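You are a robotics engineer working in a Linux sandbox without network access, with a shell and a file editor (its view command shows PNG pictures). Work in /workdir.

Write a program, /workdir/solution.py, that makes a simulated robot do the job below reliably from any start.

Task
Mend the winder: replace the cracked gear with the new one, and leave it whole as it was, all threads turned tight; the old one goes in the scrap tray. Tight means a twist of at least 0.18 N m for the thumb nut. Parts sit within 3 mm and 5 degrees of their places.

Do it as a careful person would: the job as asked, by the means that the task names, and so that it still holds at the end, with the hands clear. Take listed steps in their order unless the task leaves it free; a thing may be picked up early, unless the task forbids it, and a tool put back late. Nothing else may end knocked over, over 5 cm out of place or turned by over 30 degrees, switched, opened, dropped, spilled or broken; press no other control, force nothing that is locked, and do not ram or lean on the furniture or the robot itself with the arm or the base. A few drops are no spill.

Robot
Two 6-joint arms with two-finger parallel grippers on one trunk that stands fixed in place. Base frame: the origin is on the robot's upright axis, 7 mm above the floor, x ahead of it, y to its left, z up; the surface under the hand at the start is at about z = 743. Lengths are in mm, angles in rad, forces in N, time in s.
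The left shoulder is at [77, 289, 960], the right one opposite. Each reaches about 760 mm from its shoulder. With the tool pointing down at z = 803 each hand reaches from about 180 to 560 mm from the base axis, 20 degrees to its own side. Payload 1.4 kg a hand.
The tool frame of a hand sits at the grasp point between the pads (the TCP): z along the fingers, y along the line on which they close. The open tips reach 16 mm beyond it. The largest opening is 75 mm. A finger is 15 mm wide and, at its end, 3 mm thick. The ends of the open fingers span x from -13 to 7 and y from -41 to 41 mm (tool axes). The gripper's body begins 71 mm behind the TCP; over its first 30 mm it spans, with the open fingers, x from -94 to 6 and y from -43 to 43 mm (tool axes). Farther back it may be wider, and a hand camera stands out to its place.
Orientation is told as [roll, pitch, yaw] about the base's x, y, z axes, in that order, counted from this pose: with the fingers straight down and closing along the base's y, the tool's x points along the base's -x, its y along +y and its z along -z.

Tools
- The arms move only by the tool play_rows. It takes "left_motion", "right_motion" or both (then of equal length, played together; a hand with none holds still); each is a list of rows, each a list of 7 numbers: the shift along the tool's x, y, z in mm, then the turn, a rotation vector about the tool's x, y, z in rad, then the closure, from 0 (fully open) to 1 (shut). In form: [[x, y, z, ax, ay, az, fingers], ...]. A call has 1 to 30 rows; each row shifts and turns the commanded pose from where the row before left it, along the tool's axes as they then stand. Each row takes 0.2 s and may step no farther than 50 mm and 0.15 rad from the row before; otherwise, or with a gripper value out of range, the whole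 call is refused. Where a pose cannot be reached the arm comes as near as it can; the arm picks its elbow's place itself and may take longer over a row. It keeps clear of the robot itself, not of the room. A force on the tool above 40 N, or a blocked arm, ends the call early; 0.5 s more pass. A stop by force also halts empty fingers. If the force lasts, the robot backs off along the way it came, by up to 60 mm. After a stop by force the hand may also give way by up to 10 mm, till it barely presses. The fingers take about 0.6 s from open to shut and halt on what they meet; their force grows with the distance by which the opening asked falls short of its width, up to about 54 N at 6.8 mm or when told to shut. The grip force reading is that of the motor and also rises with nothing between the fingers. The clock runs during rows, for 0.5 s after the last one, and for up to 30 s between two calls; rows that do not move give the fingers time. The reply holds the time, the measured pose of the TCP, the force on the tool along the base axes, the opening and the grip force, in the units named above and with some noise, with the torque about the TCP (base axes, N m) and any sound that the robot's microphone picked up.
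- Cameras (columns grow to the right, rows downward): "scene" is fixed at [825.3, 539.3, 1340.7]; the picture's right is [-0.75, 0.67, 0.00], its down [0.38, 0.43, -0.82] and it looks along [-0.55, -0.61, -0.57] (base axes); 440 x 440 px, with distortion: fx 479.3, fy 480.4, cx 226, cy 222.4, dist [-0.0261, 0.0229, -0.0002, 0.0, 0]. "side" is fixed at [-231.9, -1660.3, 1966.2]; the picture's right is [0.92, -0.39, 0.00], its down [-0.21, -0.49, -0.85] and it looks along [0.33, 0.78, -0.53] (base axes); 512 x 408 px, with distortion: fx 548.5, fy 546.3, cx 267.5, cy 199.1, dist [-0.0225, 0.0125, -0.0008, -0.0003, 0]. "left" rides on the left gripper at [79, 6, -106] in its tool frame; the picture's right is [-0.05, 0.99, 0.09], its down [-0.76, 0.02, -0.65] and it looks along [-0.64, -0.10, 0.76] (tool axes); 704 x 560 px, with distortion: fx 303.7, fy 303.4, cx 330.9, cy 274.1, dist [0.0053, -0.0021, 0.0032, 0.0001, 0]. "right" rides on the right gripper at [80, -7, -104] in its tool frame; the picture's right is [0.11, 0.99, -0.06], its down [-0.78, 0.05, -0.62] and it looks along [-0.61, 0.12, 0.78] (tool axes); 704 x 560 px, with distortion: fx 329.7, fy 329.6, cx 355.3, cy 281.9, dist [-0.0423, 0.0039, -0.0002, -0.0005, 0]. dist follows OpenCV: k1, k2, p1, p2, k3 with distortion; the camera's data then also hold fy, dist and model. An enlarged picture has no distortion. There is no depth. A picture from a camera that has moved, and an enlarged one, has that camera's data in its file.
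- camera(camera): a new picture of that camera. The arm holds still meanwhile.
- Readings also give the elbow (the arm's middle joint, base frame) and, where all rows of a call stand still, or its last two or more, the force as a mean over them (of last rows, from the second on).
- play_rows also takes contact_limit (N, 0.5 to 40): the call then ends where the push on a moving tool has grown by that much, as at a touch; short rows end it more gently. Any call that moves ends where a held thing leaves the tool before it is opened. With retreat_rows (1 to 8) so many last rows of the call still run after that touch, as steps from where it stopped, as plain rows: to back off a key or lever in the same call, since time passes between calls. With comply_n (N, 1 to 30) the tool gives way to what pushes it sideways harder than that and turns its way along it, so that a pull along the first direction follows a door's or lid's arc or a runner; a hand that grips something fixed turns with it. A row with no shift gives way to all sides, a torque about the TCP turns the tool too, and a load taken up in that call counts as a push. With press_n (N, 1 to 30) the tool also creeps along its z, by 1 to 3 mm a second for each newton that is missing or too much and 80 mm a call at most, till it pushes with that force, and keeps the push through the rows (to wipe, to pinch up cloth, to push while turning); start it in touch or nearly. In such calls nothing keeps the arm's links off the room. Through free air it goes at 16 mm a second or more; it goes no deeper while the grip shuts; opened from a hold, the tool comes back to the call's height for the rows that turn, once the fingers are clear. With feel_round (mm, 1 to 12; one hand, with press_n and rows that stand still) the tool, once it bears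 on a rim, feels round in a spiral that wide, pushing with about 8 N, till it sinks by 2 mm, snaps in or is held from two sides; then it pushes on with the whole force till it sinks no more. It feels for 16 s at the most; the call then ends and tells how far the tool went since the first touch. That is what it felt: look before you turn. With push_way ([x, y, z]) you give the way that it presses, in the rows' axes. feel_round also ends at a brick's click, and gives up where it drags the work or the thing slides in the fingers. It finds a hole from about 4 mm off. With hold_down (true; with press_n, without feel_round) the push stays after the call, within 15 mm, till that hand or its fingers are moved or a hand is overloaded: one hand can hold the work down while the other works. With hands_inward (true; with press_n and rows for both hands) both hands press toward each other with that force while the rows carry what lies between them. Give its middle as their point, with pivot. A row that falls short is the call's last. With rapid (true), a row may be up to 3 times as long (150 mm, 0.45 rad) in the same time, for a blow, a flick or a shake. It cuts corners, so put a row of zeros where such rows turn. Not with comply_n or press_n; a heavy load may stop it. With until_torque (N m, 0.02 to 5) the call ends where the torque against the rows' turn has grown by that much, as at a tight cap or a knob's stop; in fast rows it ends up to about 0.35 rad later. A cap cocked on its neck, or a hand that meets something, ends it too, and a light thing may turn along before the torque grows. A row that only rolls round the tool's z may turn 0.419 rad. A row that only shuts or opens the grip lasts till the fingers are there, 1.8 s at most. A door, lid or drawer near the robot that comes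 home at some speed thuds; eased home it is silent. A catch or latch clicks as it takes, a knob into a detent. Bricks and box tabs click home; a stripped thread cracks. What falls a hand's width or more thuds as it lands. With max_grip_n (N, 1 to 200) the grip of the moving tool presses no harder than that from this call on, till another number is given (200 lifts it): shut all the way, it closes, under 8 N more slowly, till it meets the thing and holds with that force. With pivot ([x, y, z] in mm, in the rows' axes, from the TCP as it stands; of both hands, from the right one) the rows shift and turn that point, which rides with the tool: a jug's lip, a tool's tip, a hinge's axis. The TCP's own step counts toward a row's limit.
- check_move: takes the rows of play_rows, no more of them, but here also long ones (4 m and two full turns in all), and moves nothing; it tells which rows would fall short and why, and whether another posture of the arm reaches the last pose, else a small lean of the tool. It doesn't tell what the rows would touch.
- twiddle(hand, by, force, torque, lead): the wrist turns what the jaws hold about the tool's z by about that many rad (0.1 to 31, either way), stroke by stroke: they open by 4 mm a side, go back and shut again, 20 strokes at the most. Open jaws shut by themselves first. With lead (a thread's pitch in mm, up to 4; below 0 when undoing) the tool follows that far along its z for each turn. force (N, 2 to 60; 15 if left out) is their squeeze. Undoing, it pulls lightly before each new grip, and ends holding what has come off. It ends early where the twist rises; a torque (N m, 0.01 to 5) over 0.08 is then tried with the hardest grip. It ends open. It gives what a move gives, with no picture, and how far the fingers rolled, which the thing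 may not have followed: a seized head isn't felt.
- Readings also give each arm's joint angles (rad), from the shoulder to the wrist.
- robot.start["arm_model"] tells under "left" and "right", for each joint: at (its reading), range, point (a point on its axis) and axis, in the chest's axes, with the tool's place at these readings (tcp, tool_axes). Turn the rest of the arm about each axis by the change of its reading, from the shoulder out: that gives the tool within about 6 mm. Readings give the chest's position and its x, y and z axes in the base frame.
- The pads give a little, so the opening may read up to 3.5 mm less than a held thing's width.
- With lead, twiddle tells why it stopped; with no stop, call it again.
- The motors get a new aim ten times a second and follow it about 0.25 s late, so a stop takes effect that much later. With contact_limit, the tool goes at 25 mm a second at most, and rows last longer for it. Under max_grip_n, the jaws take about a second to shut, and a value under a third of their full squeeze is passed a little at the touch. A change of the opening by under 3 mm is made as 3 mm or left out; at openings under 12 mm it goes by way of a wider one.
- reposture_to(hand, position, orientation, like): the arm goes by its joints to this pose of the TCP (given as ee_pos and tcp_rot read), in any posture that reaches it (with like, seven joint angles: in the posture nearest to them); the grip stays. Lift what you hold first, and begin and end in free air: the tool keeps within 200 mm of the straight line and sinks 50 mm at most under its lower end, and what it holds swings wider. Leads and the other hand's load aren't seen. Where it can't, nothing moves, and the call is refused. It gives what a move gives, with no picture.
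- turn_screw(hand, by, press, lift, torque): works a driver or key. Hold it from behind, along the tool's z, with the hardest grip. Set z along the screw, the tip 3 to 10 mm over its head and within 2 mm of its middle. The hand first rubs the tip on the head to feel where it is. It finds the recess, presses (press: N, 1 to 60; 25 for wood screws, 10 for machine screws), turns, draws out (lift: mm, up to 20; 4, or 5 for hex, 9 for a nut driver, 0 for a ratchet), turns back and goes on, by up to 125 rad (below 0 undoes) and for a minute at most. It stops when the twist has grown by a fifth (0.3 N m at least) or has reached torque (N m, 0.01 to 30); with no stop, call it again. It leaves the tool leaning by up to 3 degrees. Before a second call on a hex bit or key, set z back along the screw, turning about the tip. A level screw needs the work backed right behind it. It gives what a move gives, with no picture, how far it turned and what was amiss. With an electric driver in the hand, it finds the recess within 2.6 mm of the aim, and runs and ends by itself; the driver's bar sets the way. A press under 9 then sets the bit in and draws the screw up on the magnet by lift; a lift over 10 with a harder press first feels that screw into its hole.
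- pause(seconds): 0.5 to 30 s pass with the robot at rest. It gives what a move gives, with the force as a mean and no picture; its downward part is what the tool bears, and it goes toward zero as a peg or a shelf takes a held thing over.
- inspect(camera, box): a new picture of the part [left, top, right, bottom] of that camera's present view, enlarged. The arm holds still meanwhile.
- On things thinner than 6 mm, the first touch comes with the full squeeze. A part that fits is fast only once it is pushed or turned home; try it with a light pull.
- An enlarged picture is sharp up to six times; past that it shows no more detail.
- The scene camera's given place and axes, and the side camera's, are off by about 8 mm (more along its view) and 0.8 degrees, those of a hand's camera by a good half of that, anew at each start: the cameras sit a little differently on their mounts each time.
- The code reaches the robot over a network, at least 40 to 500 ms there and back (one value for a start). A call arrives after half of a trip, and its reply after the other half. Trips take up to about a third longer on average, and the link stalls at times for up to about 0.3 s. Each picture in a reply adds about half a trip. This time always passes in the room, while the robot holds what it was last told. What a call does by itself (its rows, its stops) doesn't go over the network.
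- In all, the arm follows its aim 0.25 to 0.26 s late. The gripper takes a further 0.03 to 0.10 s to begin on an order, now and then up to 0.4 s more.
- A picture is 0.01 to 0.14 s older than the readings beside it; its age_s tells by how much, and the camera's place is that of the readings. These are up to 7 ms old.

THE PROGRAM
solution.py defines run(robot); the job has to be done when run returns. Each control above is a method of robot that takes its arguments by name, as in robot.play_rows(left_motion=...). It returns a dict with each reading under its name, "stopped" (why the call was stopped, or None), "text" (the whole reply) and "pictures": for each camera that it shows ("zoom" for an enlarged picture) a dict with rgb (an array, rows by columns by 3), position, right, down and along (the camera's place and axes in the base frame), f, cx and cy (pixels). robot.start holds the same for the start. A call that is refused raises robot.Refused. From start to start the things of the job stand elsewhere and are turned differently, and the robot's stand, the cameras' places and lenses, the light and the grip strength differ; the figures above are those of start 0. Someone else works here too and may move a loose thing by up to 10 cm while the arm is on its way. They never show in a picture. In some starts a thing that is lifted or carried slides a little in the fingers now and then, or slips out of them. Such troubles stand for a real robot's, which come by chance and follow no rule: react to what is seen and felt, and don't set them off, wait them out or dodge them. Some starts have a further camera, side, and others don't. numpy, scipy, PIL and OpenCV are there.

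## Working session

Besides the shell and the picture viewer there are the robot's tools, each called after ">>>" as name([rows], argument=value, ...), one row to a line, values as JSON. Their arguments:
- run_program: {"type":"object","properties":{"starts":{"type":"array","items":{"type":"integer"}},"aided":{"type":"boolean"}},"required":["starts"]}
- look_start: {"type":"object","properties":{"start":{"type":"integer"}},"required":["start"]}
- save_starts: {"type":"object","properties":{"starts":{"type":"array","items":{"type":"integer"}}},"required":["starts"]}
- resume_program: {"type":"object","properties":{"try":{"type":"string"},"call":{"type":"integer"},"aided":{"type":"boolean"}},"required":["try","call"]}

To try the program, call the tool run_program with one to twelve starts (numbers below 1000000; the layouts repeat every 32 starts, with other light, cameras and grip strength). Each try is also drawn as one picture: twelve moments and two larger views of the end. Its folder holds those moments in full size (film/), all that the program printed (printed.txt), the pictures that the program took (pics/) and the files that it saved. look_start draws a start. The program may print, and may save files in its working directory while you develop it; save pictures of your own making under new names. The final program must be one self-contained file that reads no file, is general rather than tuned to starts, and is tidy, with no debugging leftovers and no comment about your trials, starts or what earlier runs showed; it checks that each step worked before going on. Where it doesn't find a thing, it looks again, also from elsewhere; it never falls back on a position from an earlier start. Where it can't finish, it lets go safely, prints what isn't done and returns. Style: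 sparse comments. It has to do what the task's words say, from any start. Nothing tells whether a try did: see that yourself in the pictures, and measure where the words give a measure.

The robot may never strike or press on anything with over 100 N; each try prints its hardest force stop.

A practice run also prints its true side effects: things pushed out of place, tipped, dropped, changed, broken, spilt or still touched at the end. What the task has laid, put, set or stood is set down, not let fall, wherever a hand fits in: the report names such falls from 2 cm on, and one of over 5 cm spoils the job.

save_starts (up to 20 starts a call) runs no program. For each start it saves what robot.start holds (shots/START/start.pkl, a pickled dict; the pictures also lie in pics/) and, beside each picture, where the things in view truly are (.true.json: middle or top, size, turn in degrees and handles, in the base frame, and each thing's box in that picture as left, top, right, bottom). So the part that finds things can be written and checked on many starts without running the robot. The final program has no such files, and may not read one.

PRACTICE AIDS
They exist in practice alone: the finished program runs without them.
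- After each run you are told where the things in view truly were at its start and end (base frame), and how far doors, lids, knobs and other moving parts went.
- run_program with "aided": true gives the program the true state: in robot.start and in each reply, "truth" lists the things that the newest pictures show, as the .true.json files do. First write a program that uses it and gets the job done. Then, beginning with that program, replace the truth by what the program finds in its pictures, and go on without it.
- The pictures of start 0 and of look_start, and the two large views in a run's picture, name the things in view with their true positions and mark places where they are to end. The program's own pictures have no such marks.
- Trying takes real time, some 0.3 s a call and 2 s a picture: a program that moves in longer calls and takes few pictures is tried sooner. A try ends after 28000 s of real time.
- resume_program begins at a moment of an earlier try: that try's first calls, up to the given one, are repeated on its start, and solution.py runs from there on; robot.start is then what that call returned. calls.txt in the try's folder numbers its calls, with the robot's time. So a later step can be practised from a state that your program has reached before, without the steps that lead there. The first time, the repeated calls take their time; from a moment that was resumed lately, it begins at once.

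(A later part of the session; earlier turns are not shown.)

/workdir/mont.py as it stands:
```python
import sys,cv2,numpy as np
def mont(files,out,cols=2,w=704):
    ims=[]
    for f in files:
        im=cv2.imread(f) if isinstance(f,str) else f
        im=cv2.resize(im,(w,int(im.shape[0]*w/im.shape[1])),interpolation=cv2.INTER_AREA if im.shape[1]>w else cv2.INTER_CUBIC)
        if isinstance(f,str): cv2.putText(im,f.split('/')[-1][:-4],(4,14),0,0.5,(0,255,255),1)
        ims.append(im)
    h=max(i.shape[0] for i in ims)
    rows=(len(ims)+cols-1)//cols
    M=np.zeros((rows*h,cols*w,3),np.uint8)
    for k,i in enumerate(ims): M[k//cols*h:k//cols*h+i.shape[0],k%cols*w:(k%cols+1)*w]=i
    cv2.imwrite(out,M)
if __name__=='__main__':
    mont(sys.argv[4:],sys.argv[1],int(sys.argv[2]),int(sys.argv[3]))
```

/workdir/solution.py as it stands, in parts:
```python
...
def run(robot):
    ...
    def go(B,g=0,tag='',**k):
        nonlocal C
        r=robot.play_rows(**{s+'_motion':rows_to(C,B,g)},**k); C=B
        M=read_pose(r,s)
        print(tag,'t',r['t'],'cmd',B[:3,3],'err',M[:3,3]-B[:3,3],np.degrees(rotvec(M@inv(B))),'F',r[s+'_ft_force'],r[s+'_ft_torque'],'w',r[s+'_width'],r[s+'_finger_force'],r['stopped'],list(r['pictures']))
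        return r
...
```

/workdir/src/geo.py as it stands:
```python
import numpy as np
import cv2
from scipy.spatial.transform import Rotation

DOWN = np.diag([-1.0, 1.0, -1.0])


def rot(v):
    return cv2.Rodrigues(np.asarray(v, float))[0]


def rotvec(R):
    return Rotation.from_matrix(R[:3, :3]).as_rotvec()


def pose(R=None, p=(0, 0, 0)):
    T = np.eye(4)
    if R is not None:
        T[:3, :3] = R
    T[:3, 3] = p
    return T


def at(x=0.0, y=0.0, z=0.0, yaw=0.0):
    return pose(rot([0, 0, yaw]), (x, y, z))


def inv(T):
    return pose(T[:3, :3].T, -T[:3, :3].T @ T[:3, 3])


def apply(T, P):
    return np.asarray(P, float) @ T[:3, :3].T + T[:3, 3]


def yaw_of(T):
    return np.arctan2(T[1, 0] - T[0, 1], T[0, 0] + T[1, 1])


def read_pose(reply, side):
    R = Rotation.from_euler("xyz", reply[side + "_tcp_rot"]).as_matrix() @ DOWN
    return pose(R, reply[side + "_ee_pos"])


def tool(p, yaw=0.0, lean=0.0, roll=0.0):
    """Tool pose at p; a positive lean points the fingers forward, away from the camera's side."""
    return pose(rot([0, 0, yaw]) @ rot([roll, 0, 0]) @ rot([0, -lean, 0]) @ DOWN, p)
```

```bash
cd /workdir; cat > src/kin.py <<'E'


class Chain:
    """Kinematics of one arm, in the base frame."""

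    def __init__(self, start, side):
        m = start["arm_model"][side]
        self.used = [i for i, a in enumerate(m["axis"]) if np.any(a)]
        chest = pose(np.array(start["chest axes"]).T, start["chest position"])
        self.zero = np.array(m["at"])[self.used]
        self.low, self.high = np.array(m["range"])[self.used].T
        self.points = apply(chest, np.array(m["point"])[self.used])
        axes = np.array(m["axis"])[self.used] @ chest[:3, :3].T
        self.axes = axes / np.linalg.norm(axes, axis=1)[:, None]
        self.tcp = chest @ pose(rot(rotvec(np.array(m["tool_axes"]).T)), m["tcp"])

    def forward(self, q):
        """Tool pose and Jacobian."""
        T = np.eye(4)
        points, axes = [], []
        for p, a, d in zip(self.points, self.axes, q - self.zero):
            points.append(apply(T, p))
            axes.append(T[:3, :3] @ a)
            R = rot(a * d)
            T = T @ pose(R, p - R @ p)
        T = T @ self.tcp
        return T, np.vstack([np.cross(axes, T[:3, 3] - points).T, np.transpose(axes)])

    def solve(self, goal, q, margin=0.0):
        """Joint angles near q that reach the goal, or None."""
        w = np.array([1, 1, 1, 200, 200, 200.0])
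        for _ in range(25):
            T, J = self.forward(q)
            e = w * np.r_[goal[:3, 3] - T[:3, 3], rotvec(goal[:3, :3] @ T[:3, :3].T)]
            if np.linalg.norm(e) < 0.02:
                return q
            J = J * w[:, None]
            step = np.linalg.solve(J.T @ J + 25 * np.eye(6), J.T @ e)
            step *= min(1, 0.5 / np.abs(step).max())
            new = np.clip(q + step, self.low + margin, self.high - margin)
            if np.abs(new - q).max() < 1e-5:
                break
            q = new
        return None
E
cat > /tmp/t.py <<'E'
import pickle
exec(open('src/geo.py').read()+open('src/kin.py').read())
np.set_printoptions(precision=2, suppress=True, linewidth=200)
st=pickle.load(open('shots/0/start.pkl','rb'))
c=Chain(st,'right')
T,J=c.forward(np.array([0.536, 1.005, 0.48, 1.515, 1.599, 0.33])); print(T[:3,3], Rotation.from_matrix(T[:3,:3]@DOWN).as_euler('xyz'))
for dy in [0,0.5,1.0,1.5]:
  print('yaw rel',dy)
  for z in [760,790,830,870,920]:
    out=[]
    for lean in [0,10,20,30,40,50]:
        q=c.zero; best=0
        for r in range(300,800,10):
            q2=c.solve(tool([60+r,-300,z],dy,np.radians(lean)),q,0.03)
            if q2 is not None: best=r;q=q2
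            elif best: break
        out.append(best)
    print(z,out,q)
for s in range(16):
    st=pickle.load(open(f'shots/{s}/start.pkl','rb'))
    o=[]
    for h in ['left','right']:
        T=read_pose(st,h);p=st['pictures'][h]
        o+= [T[:3,3].round(), apply(inv(T),p['position']).round(),(T[:3,:3].T@p['along']),p['f'],p['rgb'].shape[:2]]
    print(s,*o)
E
python3 /tmp/t.py
```

```text
[463.2  -49.3  938.11] [ 0.02 -0.14  0.2 ]
yaw rel 0
760 [490, 530, 570, 610, 650, 690] [-0.    1.51  0.41  0.35  1.57 -0.  ]
790 [480, 520, 570, 610, 650, 690] [-0.    1.46  0.4   0.41  1.57 -0.  ]
830 [470, 520, 560, 600, 650, 680] [-0.    1.28  0.61  0.39  1.57 -0.  ]
870 [460, 510, 550, 590, 640, 680] [-0.    1.28  0.44  0.55  1.57 -0.  ]
920 [430, 490, 530, 580, 620, 670] [-0.    1.25  0.31  0.72  1.57 -0.  ]
yaw rel 0.5
760 [490, 530, 570, 600, 640, 670] [-0.08  1.47  0.47  0.42  1.14 -0.4 ]
790 [490, 520, 560, 600, 640, 670] [-0.08  1.42  0.45  0.48  1.14 -0.4 ]
830 [480, 520, 550, 590, 630, 660] [-0.08  1.26  0.62  0.48  1.14 -0.4 ]
870 [470, 510, 540, 580, 620, 660] [-0.08  1.26  0.45  0.64  1.14 -0.4 ]
920 [440, 490, 530, 570, 610, 650] [-0.08  1.25  0.28  0.83  1.13 -0.4 ]
yaw rel 1.0
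760 [500, 530, 550, 570, 590, 610] [-0.15  1.41  0.54  0.74  0.8  -0.96]
790 [500, 530, 550, 570, 590, 610] [-0.15  1.37  0.51  0.81  0.8  -0.96]
830 [490, 520, 540, 560, 580, 610] [-0.15  1.39  0.3   1.    0.8  -0.96]
870 [480, 510, 530, 550, 570, 600] [-0.15  1.25  0.42  1.02  0.8  -0.96]
920 [450, 480, 510, 530, 560, 580] [-0.16  1.08  0.57  1.05  0.79 -0.97]
yaw rel 1.5
760 [520, 530, 530, 530, 530, 520] [-0.19  1.44  0.46  1.39  0.71 -1.76]
790 [520, 530, 530, 530, 520, 520] [-0.19  1.41  0.39  1.48  0.71 -1.76]
830 [510, 520, 520, 520, 520, 510] [-0.19  1.26  0.54  1.49  0.71 -1.76]
870 [500, 500, 510, 500, 500, 490] [-0.2   1.07  0.74  1.48  0.71 -1.77]
920 [470, 470, 480, 470, 470, 450] [-0.22  0.83  1.    1.49  0.71 -1.8 ]
0 [314. 110. 990.] [  80.    6. -105.] [-0.64 -0.1   0.76] 303.7 (560, 704) [ 298. -149.  988.] [  80.   -6. -103.] [-0.61  0.12  0.78] 329.7 (560, 704)
1 [269.  -6. 995.] [  83.    6. -104.] [-0.67 -0.1   0.74] 301.2 (560, 704) [ 261. -297.  990.] [  83.   -8. -104.] [-0.66  0.04  0.75] 333.7 (560, 704)
2 [305. 140. 999.] [  81.    8. -105.] [-0.54 -0.    0.84] 357.2 (560, 704) [ 307. -123.  999.] [  85.   -2. -107.] [-0.56  0.01  0.83] 358.6 (560, 704)
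3 [ 258.   85. 1005.] [  84.    8. -105.] [-0.67 -0.    0.74] 344.4 (560, 704) [ 248. -123. 1036.] [  79.   -2. -105.] [-0.63  0.12  0.77] 320.1 (560, 704)
4 [ 252.  101. 1025.] [  78.   12. -102.] [-0.58 -0.04  0.82] 346.5 (560, 704) [ 309. -139. 1003.] [  76.  -12. -100.] [-0.63  0.13  0.76] 383.0 (560, 704)
5 [256.  88. 995.] [  81.    7. -106.] [-0.61 -0.06  0.79] 344.8 (560, 704) [ 302. -140.  993.] [  86.   -6. -104.] [-0.67  0.04  0.74] 364.1 (560, 704)
6 [296. 157. 991.] [  79.    8. -100.] [-0.61 -0.01  0.79] 351.2 (560, 704) [264. -52. 992.] [  80.  -12. -105.] [-0.59  0.1   0.8 ] 299.3 (560, 704)
7 [272.  48. 993.] [  80.    2. -101.] [-0.54 -0.09  0.84] 315.8 (560, 704) [ 284. -173. 1025.] [  83.   -1. -102.] [-0.57  0.    0.82] 380.5 (560, 704)
8 [314. 117. 997.] [  83.    8. -102.] [-0.64 -0.02  0.77] 338.9 (560, 704) [ 302. -136.  996.] [  81.   -2. -101.] [-0.64  0.08  0.76] 374.1 (560, 704)
9 [314. 115. 997.] [  82.   10. -102.] [-0.59 -0.03  0.81] 365.2 (560, 704) [ 303. -139.  995.] [  87.   -8. -106.] [-0.59  0.09  0.8 ] 367.1 (560, 704)
10 [274.  33. 993.] [  78.    8. -102.] [-0.59 -0.09  0.8 ] 315.5 (560, 704) [ 284. -173.  992.] [  82.   -4. -104.] [-0.61  0.05  0.79] 370.0 (560, 704)
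11 [292. 160. 993.] [  80.   10. -104.] [-0.56 -0.1   0.82] 328.4 (560, 704) [ 264.  -82. 1019.] [  87.  -10. -105.] [-0.64  0.    0.77] 358.8 (560, 704)
12 [305. 129. 988.] [  79.    4. -104.] [-0.67 -0.1   0.74] 333.8 (560, 704) [ 310. -116.  987.] [  85.   -1. -101.] [-0.56  0.11  0.82] 325.7 (560, 704)
13 [268.  66. 989.] [  81.    6. -103.] [-0.55  0.01  0.84] 367.2 (560, 704) [ 332. -217.  989.] [  76.   -2. -101.] [-0.66  0.05  0.75] 296.4 (560, 704)
14 [312. 113. 995.] [  81.    6. -106.] [-0.63 -0.02  0.78] 312.0 (560, 704) [ 248. -105. 1030.] [  81.   -7. -101.] [-0.56  0.09  0.82] 321.0 (560, 704)
15 [ 272.   50. 1005.] [  78.    7. -105.] [-0.66 -0.13  0.74] 326.5 (560, 704) [ 322. -227. 1030.] [  81.   -1. -103.] [-0.61  0.11  0.78] 317.9 (560, 704)
```

```bash
cd /workdir; cat > exp/common.py <<'E'

import pickle
np.set_printoptions(precision=2, suppress=True, linewidth=200)
LOG=open('log.txt','w')
def log(*a): print(*a,file=LOG,flush=True)
def rows_to(A,B,g,step=25,ang=0.1):
    n=max(1,int(np.ceil(max(np.linalg.norm(B[:3,3]-A[:3,3])/step,np.linalg.norm(rotvec(inv(A)@B))/ang))))
    out=[];P=A;w=rotvec(inv(A)@B)
    for i in range(1,n+1):
        Q=pose(A[:3,:3]@rot(w*i/n),A[:3,3]+(B[:3,3]-A[:3,3])*i/n)
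        D=inv(P)@Q; out.append([*map(float,D[:3,3]),*map(float,rotvec(D)),g]);P=Q
    return out
SH=[]
class X:
    def __init__(s,robot,side):
        s.robot=robot;s.side=side;s.C=read_pose(robot.start,side);s.r=robot.start;s.g=0
        s.chain=Chain(robot.start,side)
        p=robot.start['pictures'][side]; s.p=p
        s.mount=inv(s.C)@pose(np.array([p['right'],p['down'],p['along']]).T,p['position'])
    def M(s): return read_pose(s.r,s.side)
    def q(s): return np.array(s.r[s.side+'_joint angles'])[s.chain.used]
    def rep(s,tag):
        r=s.r;M=s.M();B=s.C;h=s.side
        log(tag,'t',r['t'],'cmd',B[:3,3],'err',M[:3,3]-B[:3,3],np.degrees(rotvec(M@inv(B))),'F',r[h+'_ft_force'],r[h+'_ft_torque'],'w',r[h+'_width'],r[h+'_finger_force'],r['stopped'])
    def go(s,B,g=None,tag='',step=25,**k):
        if g is not None: s.g=g
        s.r=s.robot.play_rows(**{s.side+'_motion':rows_to(s.C,B,s.g,step)},**k); s.C=B
        s.rep(tag)
    def path(s,Ts,tag='',**k):
        rows=[]
        for B in Ts:
            D=inv(s.C)@B; rows.append([*map(float,D[:3,3]),*map(float,rotvec(D)),s.g]); s.C=B
        s.r=s.robot.play_rows(**{s.side+'_motion':rows},**k); s.rep(tag)
    def zoom(s,P,rad,tag=''):
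        c=apply(inv(s.M()@s.mount),P);p=s.p
        u=p['f']*c[0]/c[2]+p['cx'];v=p['f']*c[1]/c[2]+p['cy'];h=min(279,max(47,p['f']*rad/c[2]));w=h*1.25
        u=np.clip(u,w,704-w);v=np.clip(v,h,560-h)
        r=s.robot.inspect(camera=s.side,box=[int(u-w),int(v-h),int(u+w),int(v+h)])
        SH.append(dict(tag=tag,side=s.side,pic=r['pictures']['zoom'],M=s.M(),C=s.C,q=s.q(),w=s.r[s.side+'_width'],truth=r.get('truth')))
    def full(s,tag=''):
        r=s.robot.camera(camera=s.side)
        SH.append(dict(tag=tag,side=s.side,pic=r['pictures'][s.side],M=s.M(),C=s.C,q=s.q(),w=s.r[s.side+'_width'],truth=r.get('truth')))
def fixzoom(robot,cam,P,rad,tag=''):
    p=robot.start['pictures'][cam];c=np.array([p['right'],p['down'],p['along']])@(np.array(P)-p['position'])
    H,W=p['rgb'].shape[:2]
    u=p['f']*c[0]/c[2]+p['cx'];v=p['f']*c[1]/c[2]+p['cy'];h=min(H/2-1,p['f']*rad/c[2]);w=h*W/H
    u=np.clip(u,w,W-w);v=np.clip(v,h,H-h)
    r=robot.inspect(camera=cam,box=[int(u-w),int(v-h),int(u+w),int(v+h)])
    SH.append(dict(tag=tag,side=cam,pic=r['pictures']['zoom'],truth=r.get('truth')))
def tr(r): return {t['name']:t for t in r['truth'] if 'centre' in t}
def wframe(T):
    b=T['wool winder base']; return at(*b['centre'][:2],b['foot_top_z'][0],np.radians(b['yaw']))
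def save(): pickle.dump(SH,open('shots.pkl','wb'))
E
cat > exp/e2.py <<'E'
def run(robot):
    T=tr(robot.start);W=wframe(T)
    R=X(robot,'right');L=X(robot,'left')
    L.go(tool([300,330,950],0,0.1))
    for g in [0,0.3,0.6,0.9]:
        R.go(tool([420,-270,900],0.2,0.2),g)
        R.zoom(apply(R.M(),[0,0,0]),45*(1-g)+12,f'fing{g}')
        R.full(f'fingfull{g}')
    R.go(tool([400,-130,880],0.72,0.0),0)
    fixzoom(robot,'scene',apply(R.M(),[-10,0,-50]),120,'grip')
    fixzoom(robot,'side',apply(R.M(),[-10,0,-80]),160,'grip')
    R.go(tool([400,-130,900],-0.7,0.0),0)
    fixzoom(robot,'scene',apply(R.M(),[-10,0,-50]),120,'grip')
    fixzoom(robot,'side',apply(R.M(),[-10,0,-80]),160,'grip')
    fixzoom(robot,'scene',apply(R.M(),[-10,0,-20]),60,'grip')
    for p,y,l in [((120,20,170),0.6,0.15),((20,30,170),0.3,0.3),((0,-60,150),0.5,0.4),((100,-90,80),0.9,0.5)]:
        R.go(tool(apply(W,p),y,l))
        R.zoom(apply(W,[0,0,40]),115,'all')
        R.zoom(apply(W,[65,0,70]),65,'cone')
        R.zoom(apply(W,[-27,0,50]),55,'crank')
    R.go(tool([380,-150,960],0.5,0.7))
    R.go(tool([500,-50,980],0.35,0.85))
    R.full('leaf')
    for b in [[150,0,350,160],[330,0,530,160],[150,130,350,290],[330,130,530,290],[270,250,450,400]]:
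        robot.inspect(camera='right',box=b)
    R.go(tool([330,-300,950],0,0.2))
    for p,y,l in [((-150,20,150),-0.5,0.1),((-60,30,170),-0.2,0.25),((-140,-70,70),-0.7,0.45)]:
        L.go(tool(apply(W,p),y,l))
        L.zoom(apply(W,[0,0,40]),115,'all')
        L.zoom(apply(W,[-102,0,40]),35,'nut')
        L.zoom(apply(W,[-27,0,50]),55,'crank')
    save()
E
cat src/geo.py src/kin.py exp/common.py exp/e2.py > solution.py
```

```text
(no output)
```

>>> run_program(starts=[0], aided=true)

```text
start 0: the program ran to its end; ended at 45 s after 57 calls; force stops 0; side effects: none; picture: runs/004_start0/film.png
truly, at the start (base frame, mm): wool winder base middle [425.0, -14.0, 788.0], turned -75.0 degrees; large gear middle [418.0, 13.0, 779.0], turned -75.0 degrees; new gear middle [520.0, -218.0, 759.0], turned -104.0 degrees; gear bridge middle [425.0, -14.0, 780.0], turned -75.0 degrees; crank middle [418.0, 12.0, 805.0], turned -75.0 degrees; winding cone middle [439.0, -67.0, 829.0], turned -75.0 degrees; thumb nut middle [399.0, 85.0, 794.0], turned -75.0 degrees; cracked gear middle [442.0, -66.0, 779.0], turned -75.0 degrees; scrap tray top [442.0, 270.0, 747.0], turned -85.0 degrees; scrap tray middle [442.0, 270.0, 757.0], turned -85.0 degrees; leaflet middle [659.0, 37.0, 876.0], turned -79.0 degrees; pen cap middle [578.0, -317.0, 750.0], turned -46.0 degrees; felt pen middle [622.0, -275.0, 749.0], turned -46.0 degrees; thread take-up lever middle [749.0, 173.0, 1015.0], slid to 0.0 (shut 0.0, open 34.0)
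truly, at the end (base frame, mm): wool winder base middle [425.0, -14.0, 788.0], turned -75.0 degrees; large gear middle [418.0, 13.0, 779.0], turned -75.0 degrees; new gear middle [520.0, -218.0, 759.0], turned -104.0 degrees; gear bridge middle [425.0, -14.0, 780.0], turned -75.0 degrees; crank middle [418.0, 12.0, 805.0], turned -75.0 degrees; winding cone middle [438.0, -67.0, 829.0], turned -76.0 degrees; thumb nut middle [399.0, 85.0, 794.0], turned -75.0 degrees; cracked gear middle [441.0, -66.0, 779.0], turned -76.0 degrees; scrap tray top [442.0, 270.0, 747.0], turned -85.0 degrees; scrap tray middle [442.0, 270.0, 757.0], turned -85.0 degrees; pen cap middle [578.0, -317.0, 750.0], turned -46.0 degrees; leaflet middle [659.0, 37.0, 876.0], turned -79.0 degrees; felt pen middle [622.0, -275.0, 749.0], turned -46.0 degrees; fabric swatch middle [576.0, 452.0, 743.0], its own corners [[486.0, 479.0, 743.0], [509.0, 393.0, 743.0], [664.0, 428.0, 743.0], [641.0, 513.0, 743.0]], 100% lying open; bobbin cover middle [750.0, 163.0, 815.0], slid to 0.0 (shut 0.0, open 32.0); bobbin tray middle [690.0, 344.0, 749.0], turned -79.0 degrees
truly, parts that move: thread take-up lever slides from 0 (shut) to 34 (open) mm: 0 at the start, 0 to 0 on the way, 0 at the end; stitch selector dial turns from 0 (shut) to 180 (open) degrees: 60 at the start, 60 to 60 on the way, 60 at the end; stitch length dial turns from 0 (shut) to 200 (open) degrees: 100 at the start, 100 to 100 on the way, 100 at the end; stitch width dial turns from 0 (shut) to 88 (open) degrees: 0 at the start, 0 to 0 on the way, 0 at the end; bobbin cover slides from 0 (shut) to 32 (open) mm: 0 at the start, 0 to 0 on the way, 0 at the end; needle position dial turns from 0 (shut) to 48 (open) degrees: 24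 at the start, 24 to 24 on the way, 24 at the end; thread tension dial turns from 0 (shut) to 110 (open) degrees: 41.1 at the start, 41.1 to 41.1 on the way, 41.1 at the end
```

```bash
cd /workdir; d=$(ls -d runs/* | tail -1); ls $d; cat $d/log.txt | cut -c1-200; ls $d/pics | grep png | tr '\n' ' '
```

```text
calls.txt
film
film.png
log.txt
pics
printed.txt
shots.pkl
solution.py
 t 2.4 cmd [300. 330. 950.] err [-3.2 -1.1 -2. ] [0.2  2.12 1.62] F [6.1, 0.8, 1.7] [-0.01, 0.1, 0.09] w 74.9 0.1 None
 t 4.7 cmd [ 420. -270.  900.] err [-4.4 -1.2  8.1] [-0.83  0.13 -1.59] F [-1.8, 0.3, 1.4] [-0.05, 0.09, -0.07] w 74.9 0.0 None
 t 6.3 cmd [ 420. -270.  900.] err [-0.8 -1.5  7.9] [-0.77 -0.74 -0.36] F [-0.2, 1.7, 1.6] [-0.06, 0.09, -0.1] w 52.9 0.1 None
 t 7.8 cmd [ 420. -270.  900.] err [-0.7 -1.4  7.9] [-0.79 -0.63 -0.36] F [-3.4, 0.4, 0.5] [-0.05, 0.07, -0.06] w 29.9 0.2 None
 t 9.4 cmd [ 420. -270.  900.] err [-0.7 -1.4  7.9] [-0.79 -0.63 -0.36] F [-2.0, 1.0, 0.6] [-0.06, 0.08, -0.06] w 7.9 0.1 None
 t 11.7 cmd [ 400. -130.  880.] err [0.2 1.4 3.3] [ 1.23 -1.43 -0.97] F [-7.3, -2.8, -1.3] [0.04, -0.05, -0.04] w 74.9 0.0 None
 t 15.9 cmd [ 400. -130.  900.] err [ 4.   4.3 -9.5] [0.26 0.6  2.24] F [8.1, 4.1, -0.6] [0.07, -0.05, 0.06] w 74.9 0.0 None
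 t 20.0 cmd [ 475.38 -124.73  913.  ] err [ 3.52 -4.97  6.7 ] [-0.03 -1.6  -2.44] F [-11.7, -5.6, -2.8] [-0.03, -0.12, -0.06] w 74.9 0.0 None
 t 22.4 cmd [459.15 -25.55 913.  ] err [-4.75 -1.25  4.1 ] [0.5  1.13 2.08] F [-2.1, -1.3, 0.6] [-0.01, 0.06, 0.11] w 74.9 0.1 None
 t 24.6 cmd [367.04 -29.53 893.  ] err [ -5.64  -3.37 -10.4 ] [-1.53  3.08 -0.82] F [5.2, 4.2, -0.3] [-0.06, 0.08, -0.03] w 74.9 0.1 None
 t 27.2 cmd [ 363.95 -133.89  823.  ] err [ -5.95  -5.11 -10.6 ] [-2.4   2.66 -2.38] F [4.6, 4.0, -2.6] [-0.11, 0.08, -0.06] w 74.9 0.1 None
 t 29.8 cmd [ 380. -150.  960.] err [-1.   6.4 -9.8] [0.48 0.14 2.58] F [-0.4, 0.0, -3.5] [0.09, -0.06, 0.08] w 74.9 0.1 None
 t 31.8 cmd [500. -50. 980.] err [-7.9 -3.3 -2. ] [-0.1   1.25  1.42] F [-6.1, -5.5, -2.0] [-0.04, 0.13, 0.13] w 74.9 0.1 None
 t 36.7 cmd [ 330. -300.  950.] err [ 8.6 -1.7 -2.9] [-0.9  -0.57 -0.59] F [5.3, 0.7, 0.9] [-0.07, -0.12, -0.08] w 74.9 0.0 None
 t 39.4 cmd [405.5  136.07 893.  ] err [0.2  2.43 3.9 ] [-0.6  -0.52  1.12] F [-6.8, 3.1, -1.3] [-0.01, -0.01, 0.06] w 74.9 0.0 None
 t 41.6 cmd [438.45  51.72 913.  ] err [0.25 0.68 6.9 ] [-1.78 -0.9  -2.08] F [-7.3, 5.9, -2.5] [-0.1, -0.06, -0.11] w 74.9 0.1 None
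 t 44.4 cmd [321.15 103.11 813.  ] err [ -8.45  12.29 -10.8 ] [3.04 3.44 2.55] F [4.6, -2.6, -2.7] [0.14, 0.05, 0.11] w 74.9 0.1 None
000_left.png 000_right.png 000_scene.png 000_side.png 003_zoom.png 004_right.png 007_zoom.png 008_right.png 010_zoom.png 011_right.png 013_zoom.png 014_right.png 017_zoom.png 018_zoom.png 020_zoom.png 021_zoom.png 022_zoom.png 025_zoom.png 026_zoom.png 027_zoom.png 029_zoom.png 030_zoom.png 031_zoom.png 033_zoom.png 034_zoom.png 035_zoom.png 038_zoom.png 039_zoom.png 040_zoom.png 044_right.png 045_zoom.png 046_zoom.png 047_zoom.png 048_zoom.png 049_zoom.png 053_zoom.png 054_zoom.png 055_zoom.png 057_zoom.png 058_zoom.png 059_zoom.png 061_zoom.png 063_zoom.png 064_zoom.png 
```

```bash
cd /workdir/runs/004_start0/pics; python3 /workdir/mont.py /tmp/m.png 3 560 003_zoom.png 010_zoom.png 013_zoom.png 011_right.png 017_zoom.png 018_zoom.png 020_zoom.png 021_zoom.png 022_zoom.png;  python3 /workdir/mont.py /tmp/m2.png 3 640 044_right.png 04[5-9]_zoom.png
```

```text
(no output)
```

View /tmp/m.png

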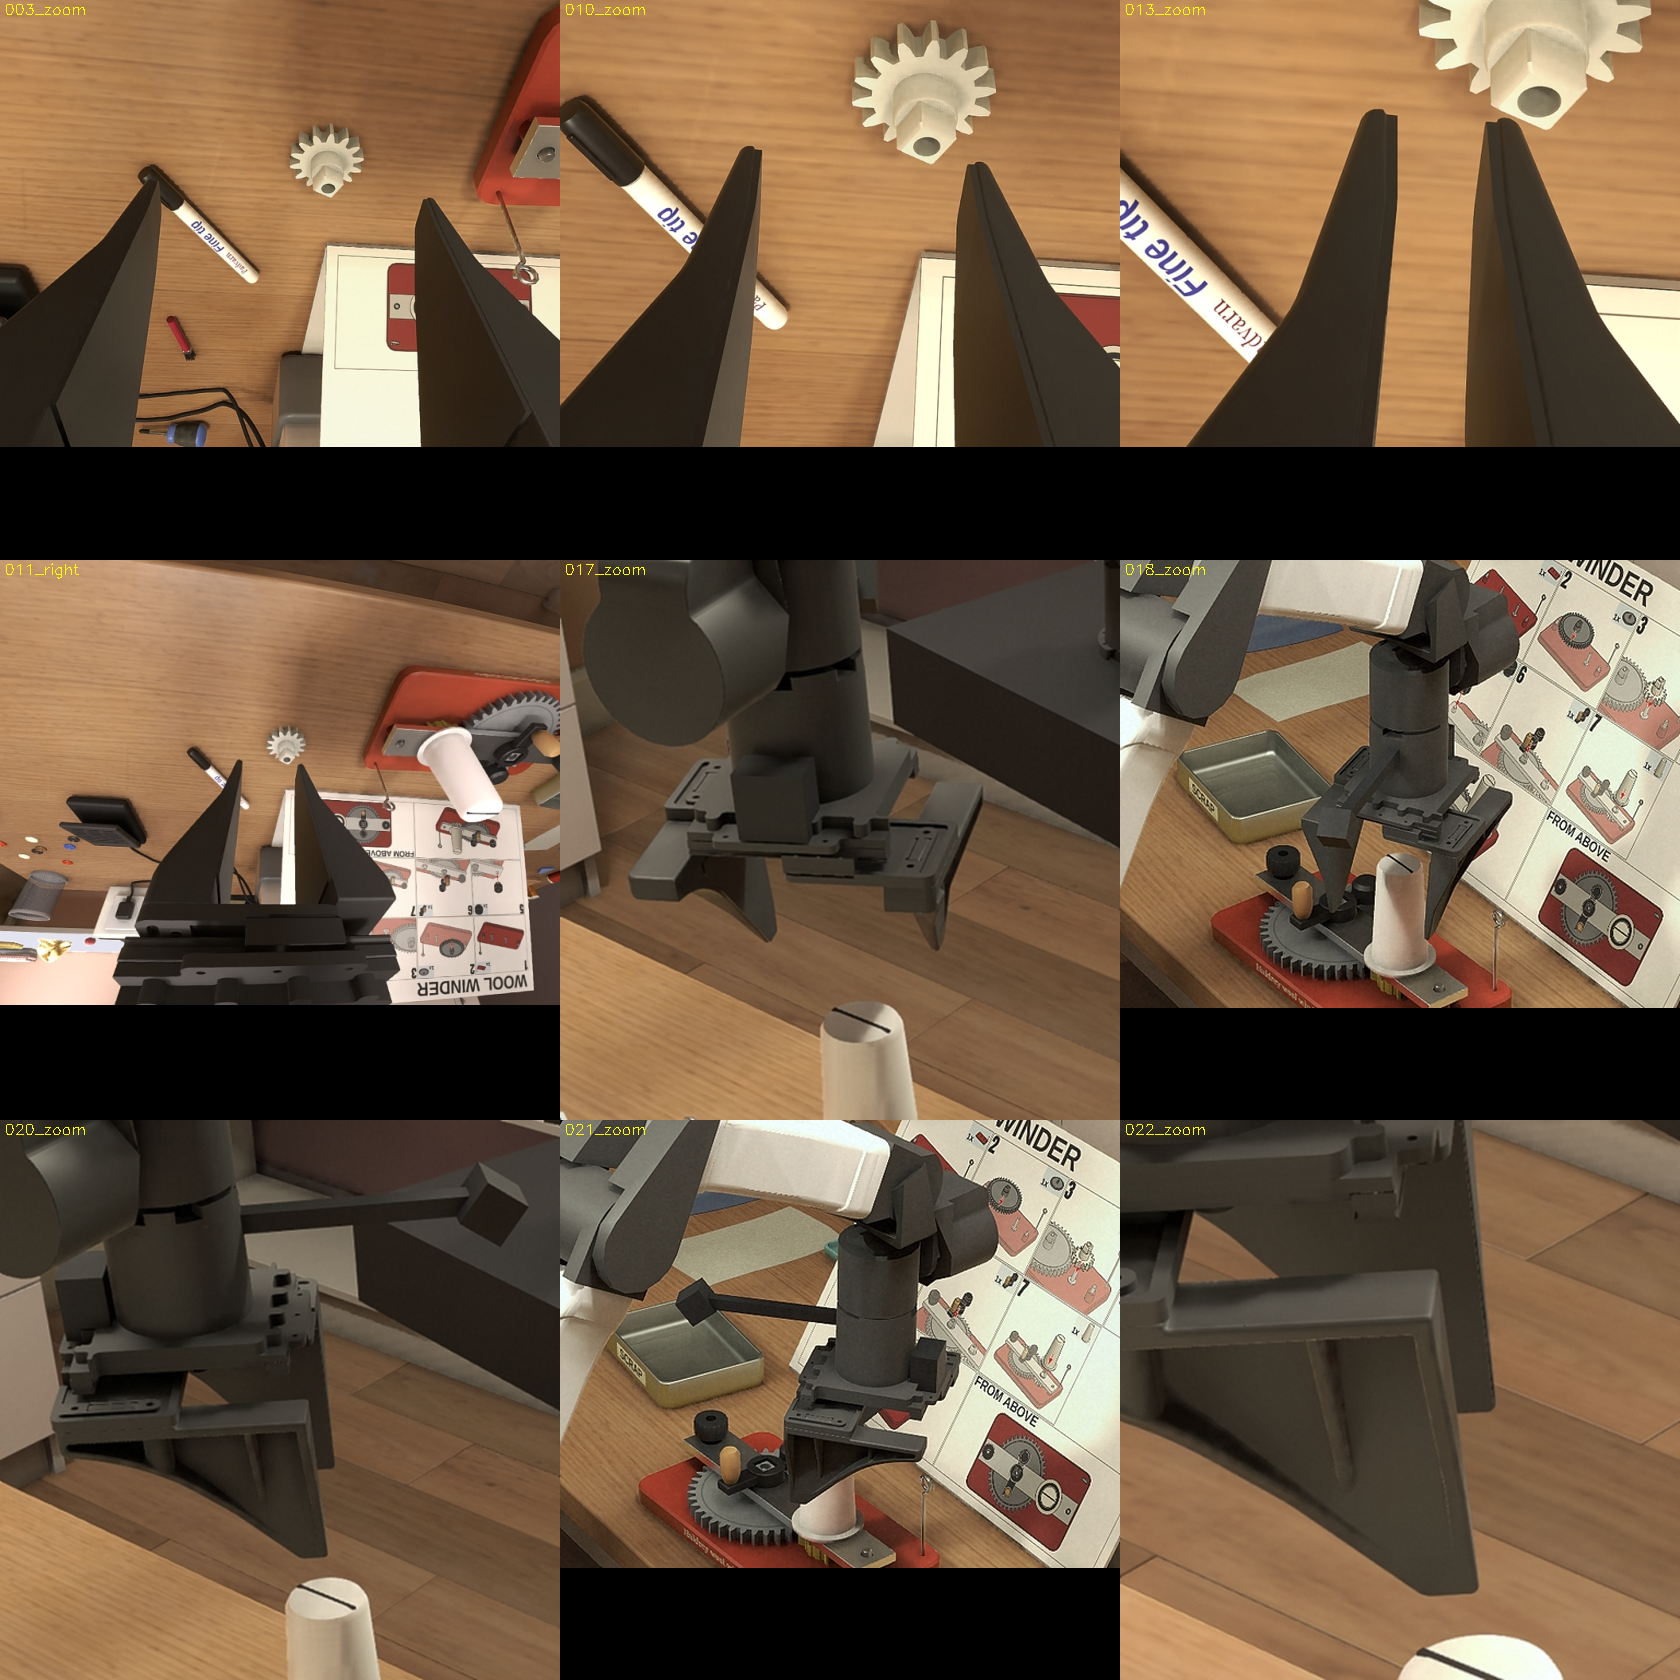

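View /tmp/m2.png

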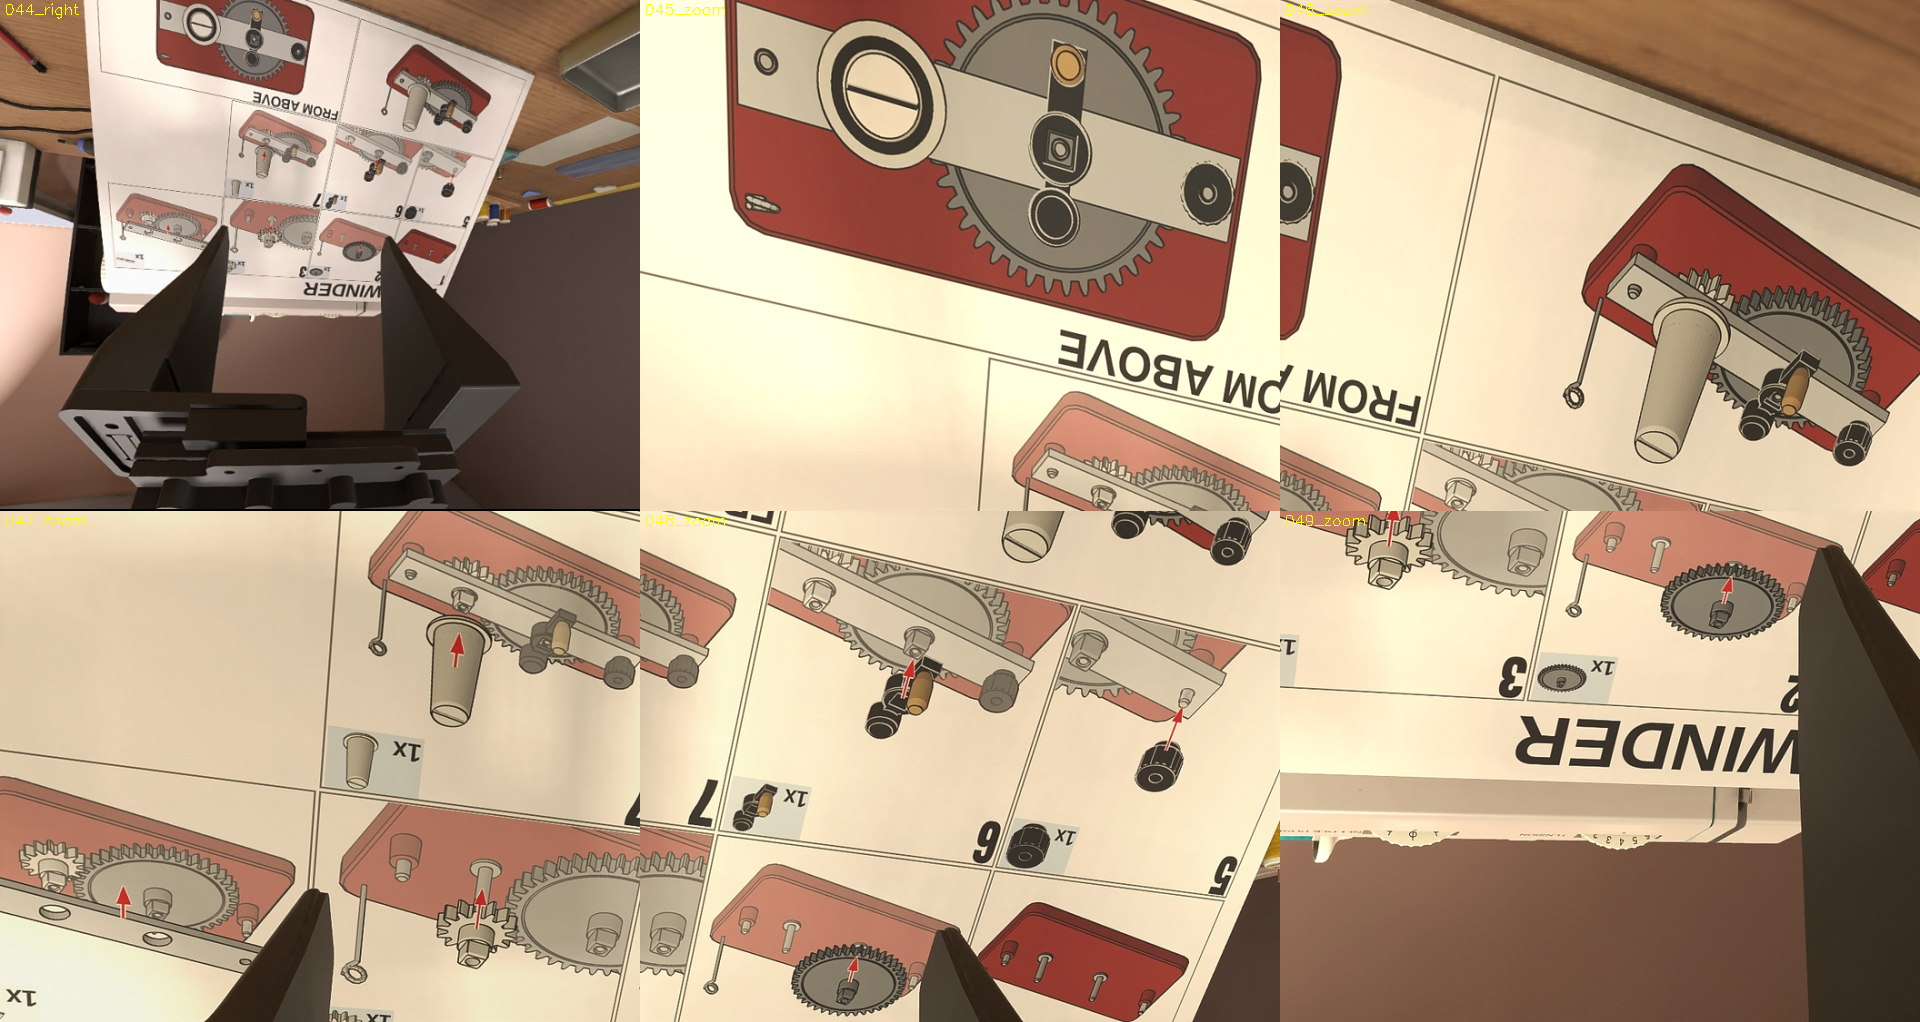

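```bash
cd /workdir/runs/004_start0/pics; python3 /workdir/mont.py /tmp/m.png 3 640 025_zoom.png 031_zoom.png 035_zoom.png 038_zoom.png 039_zoom.png 040_zoom.png 061_zoom.png 063_zoom.png 064_zoom.png
```

```text
(no output)
```

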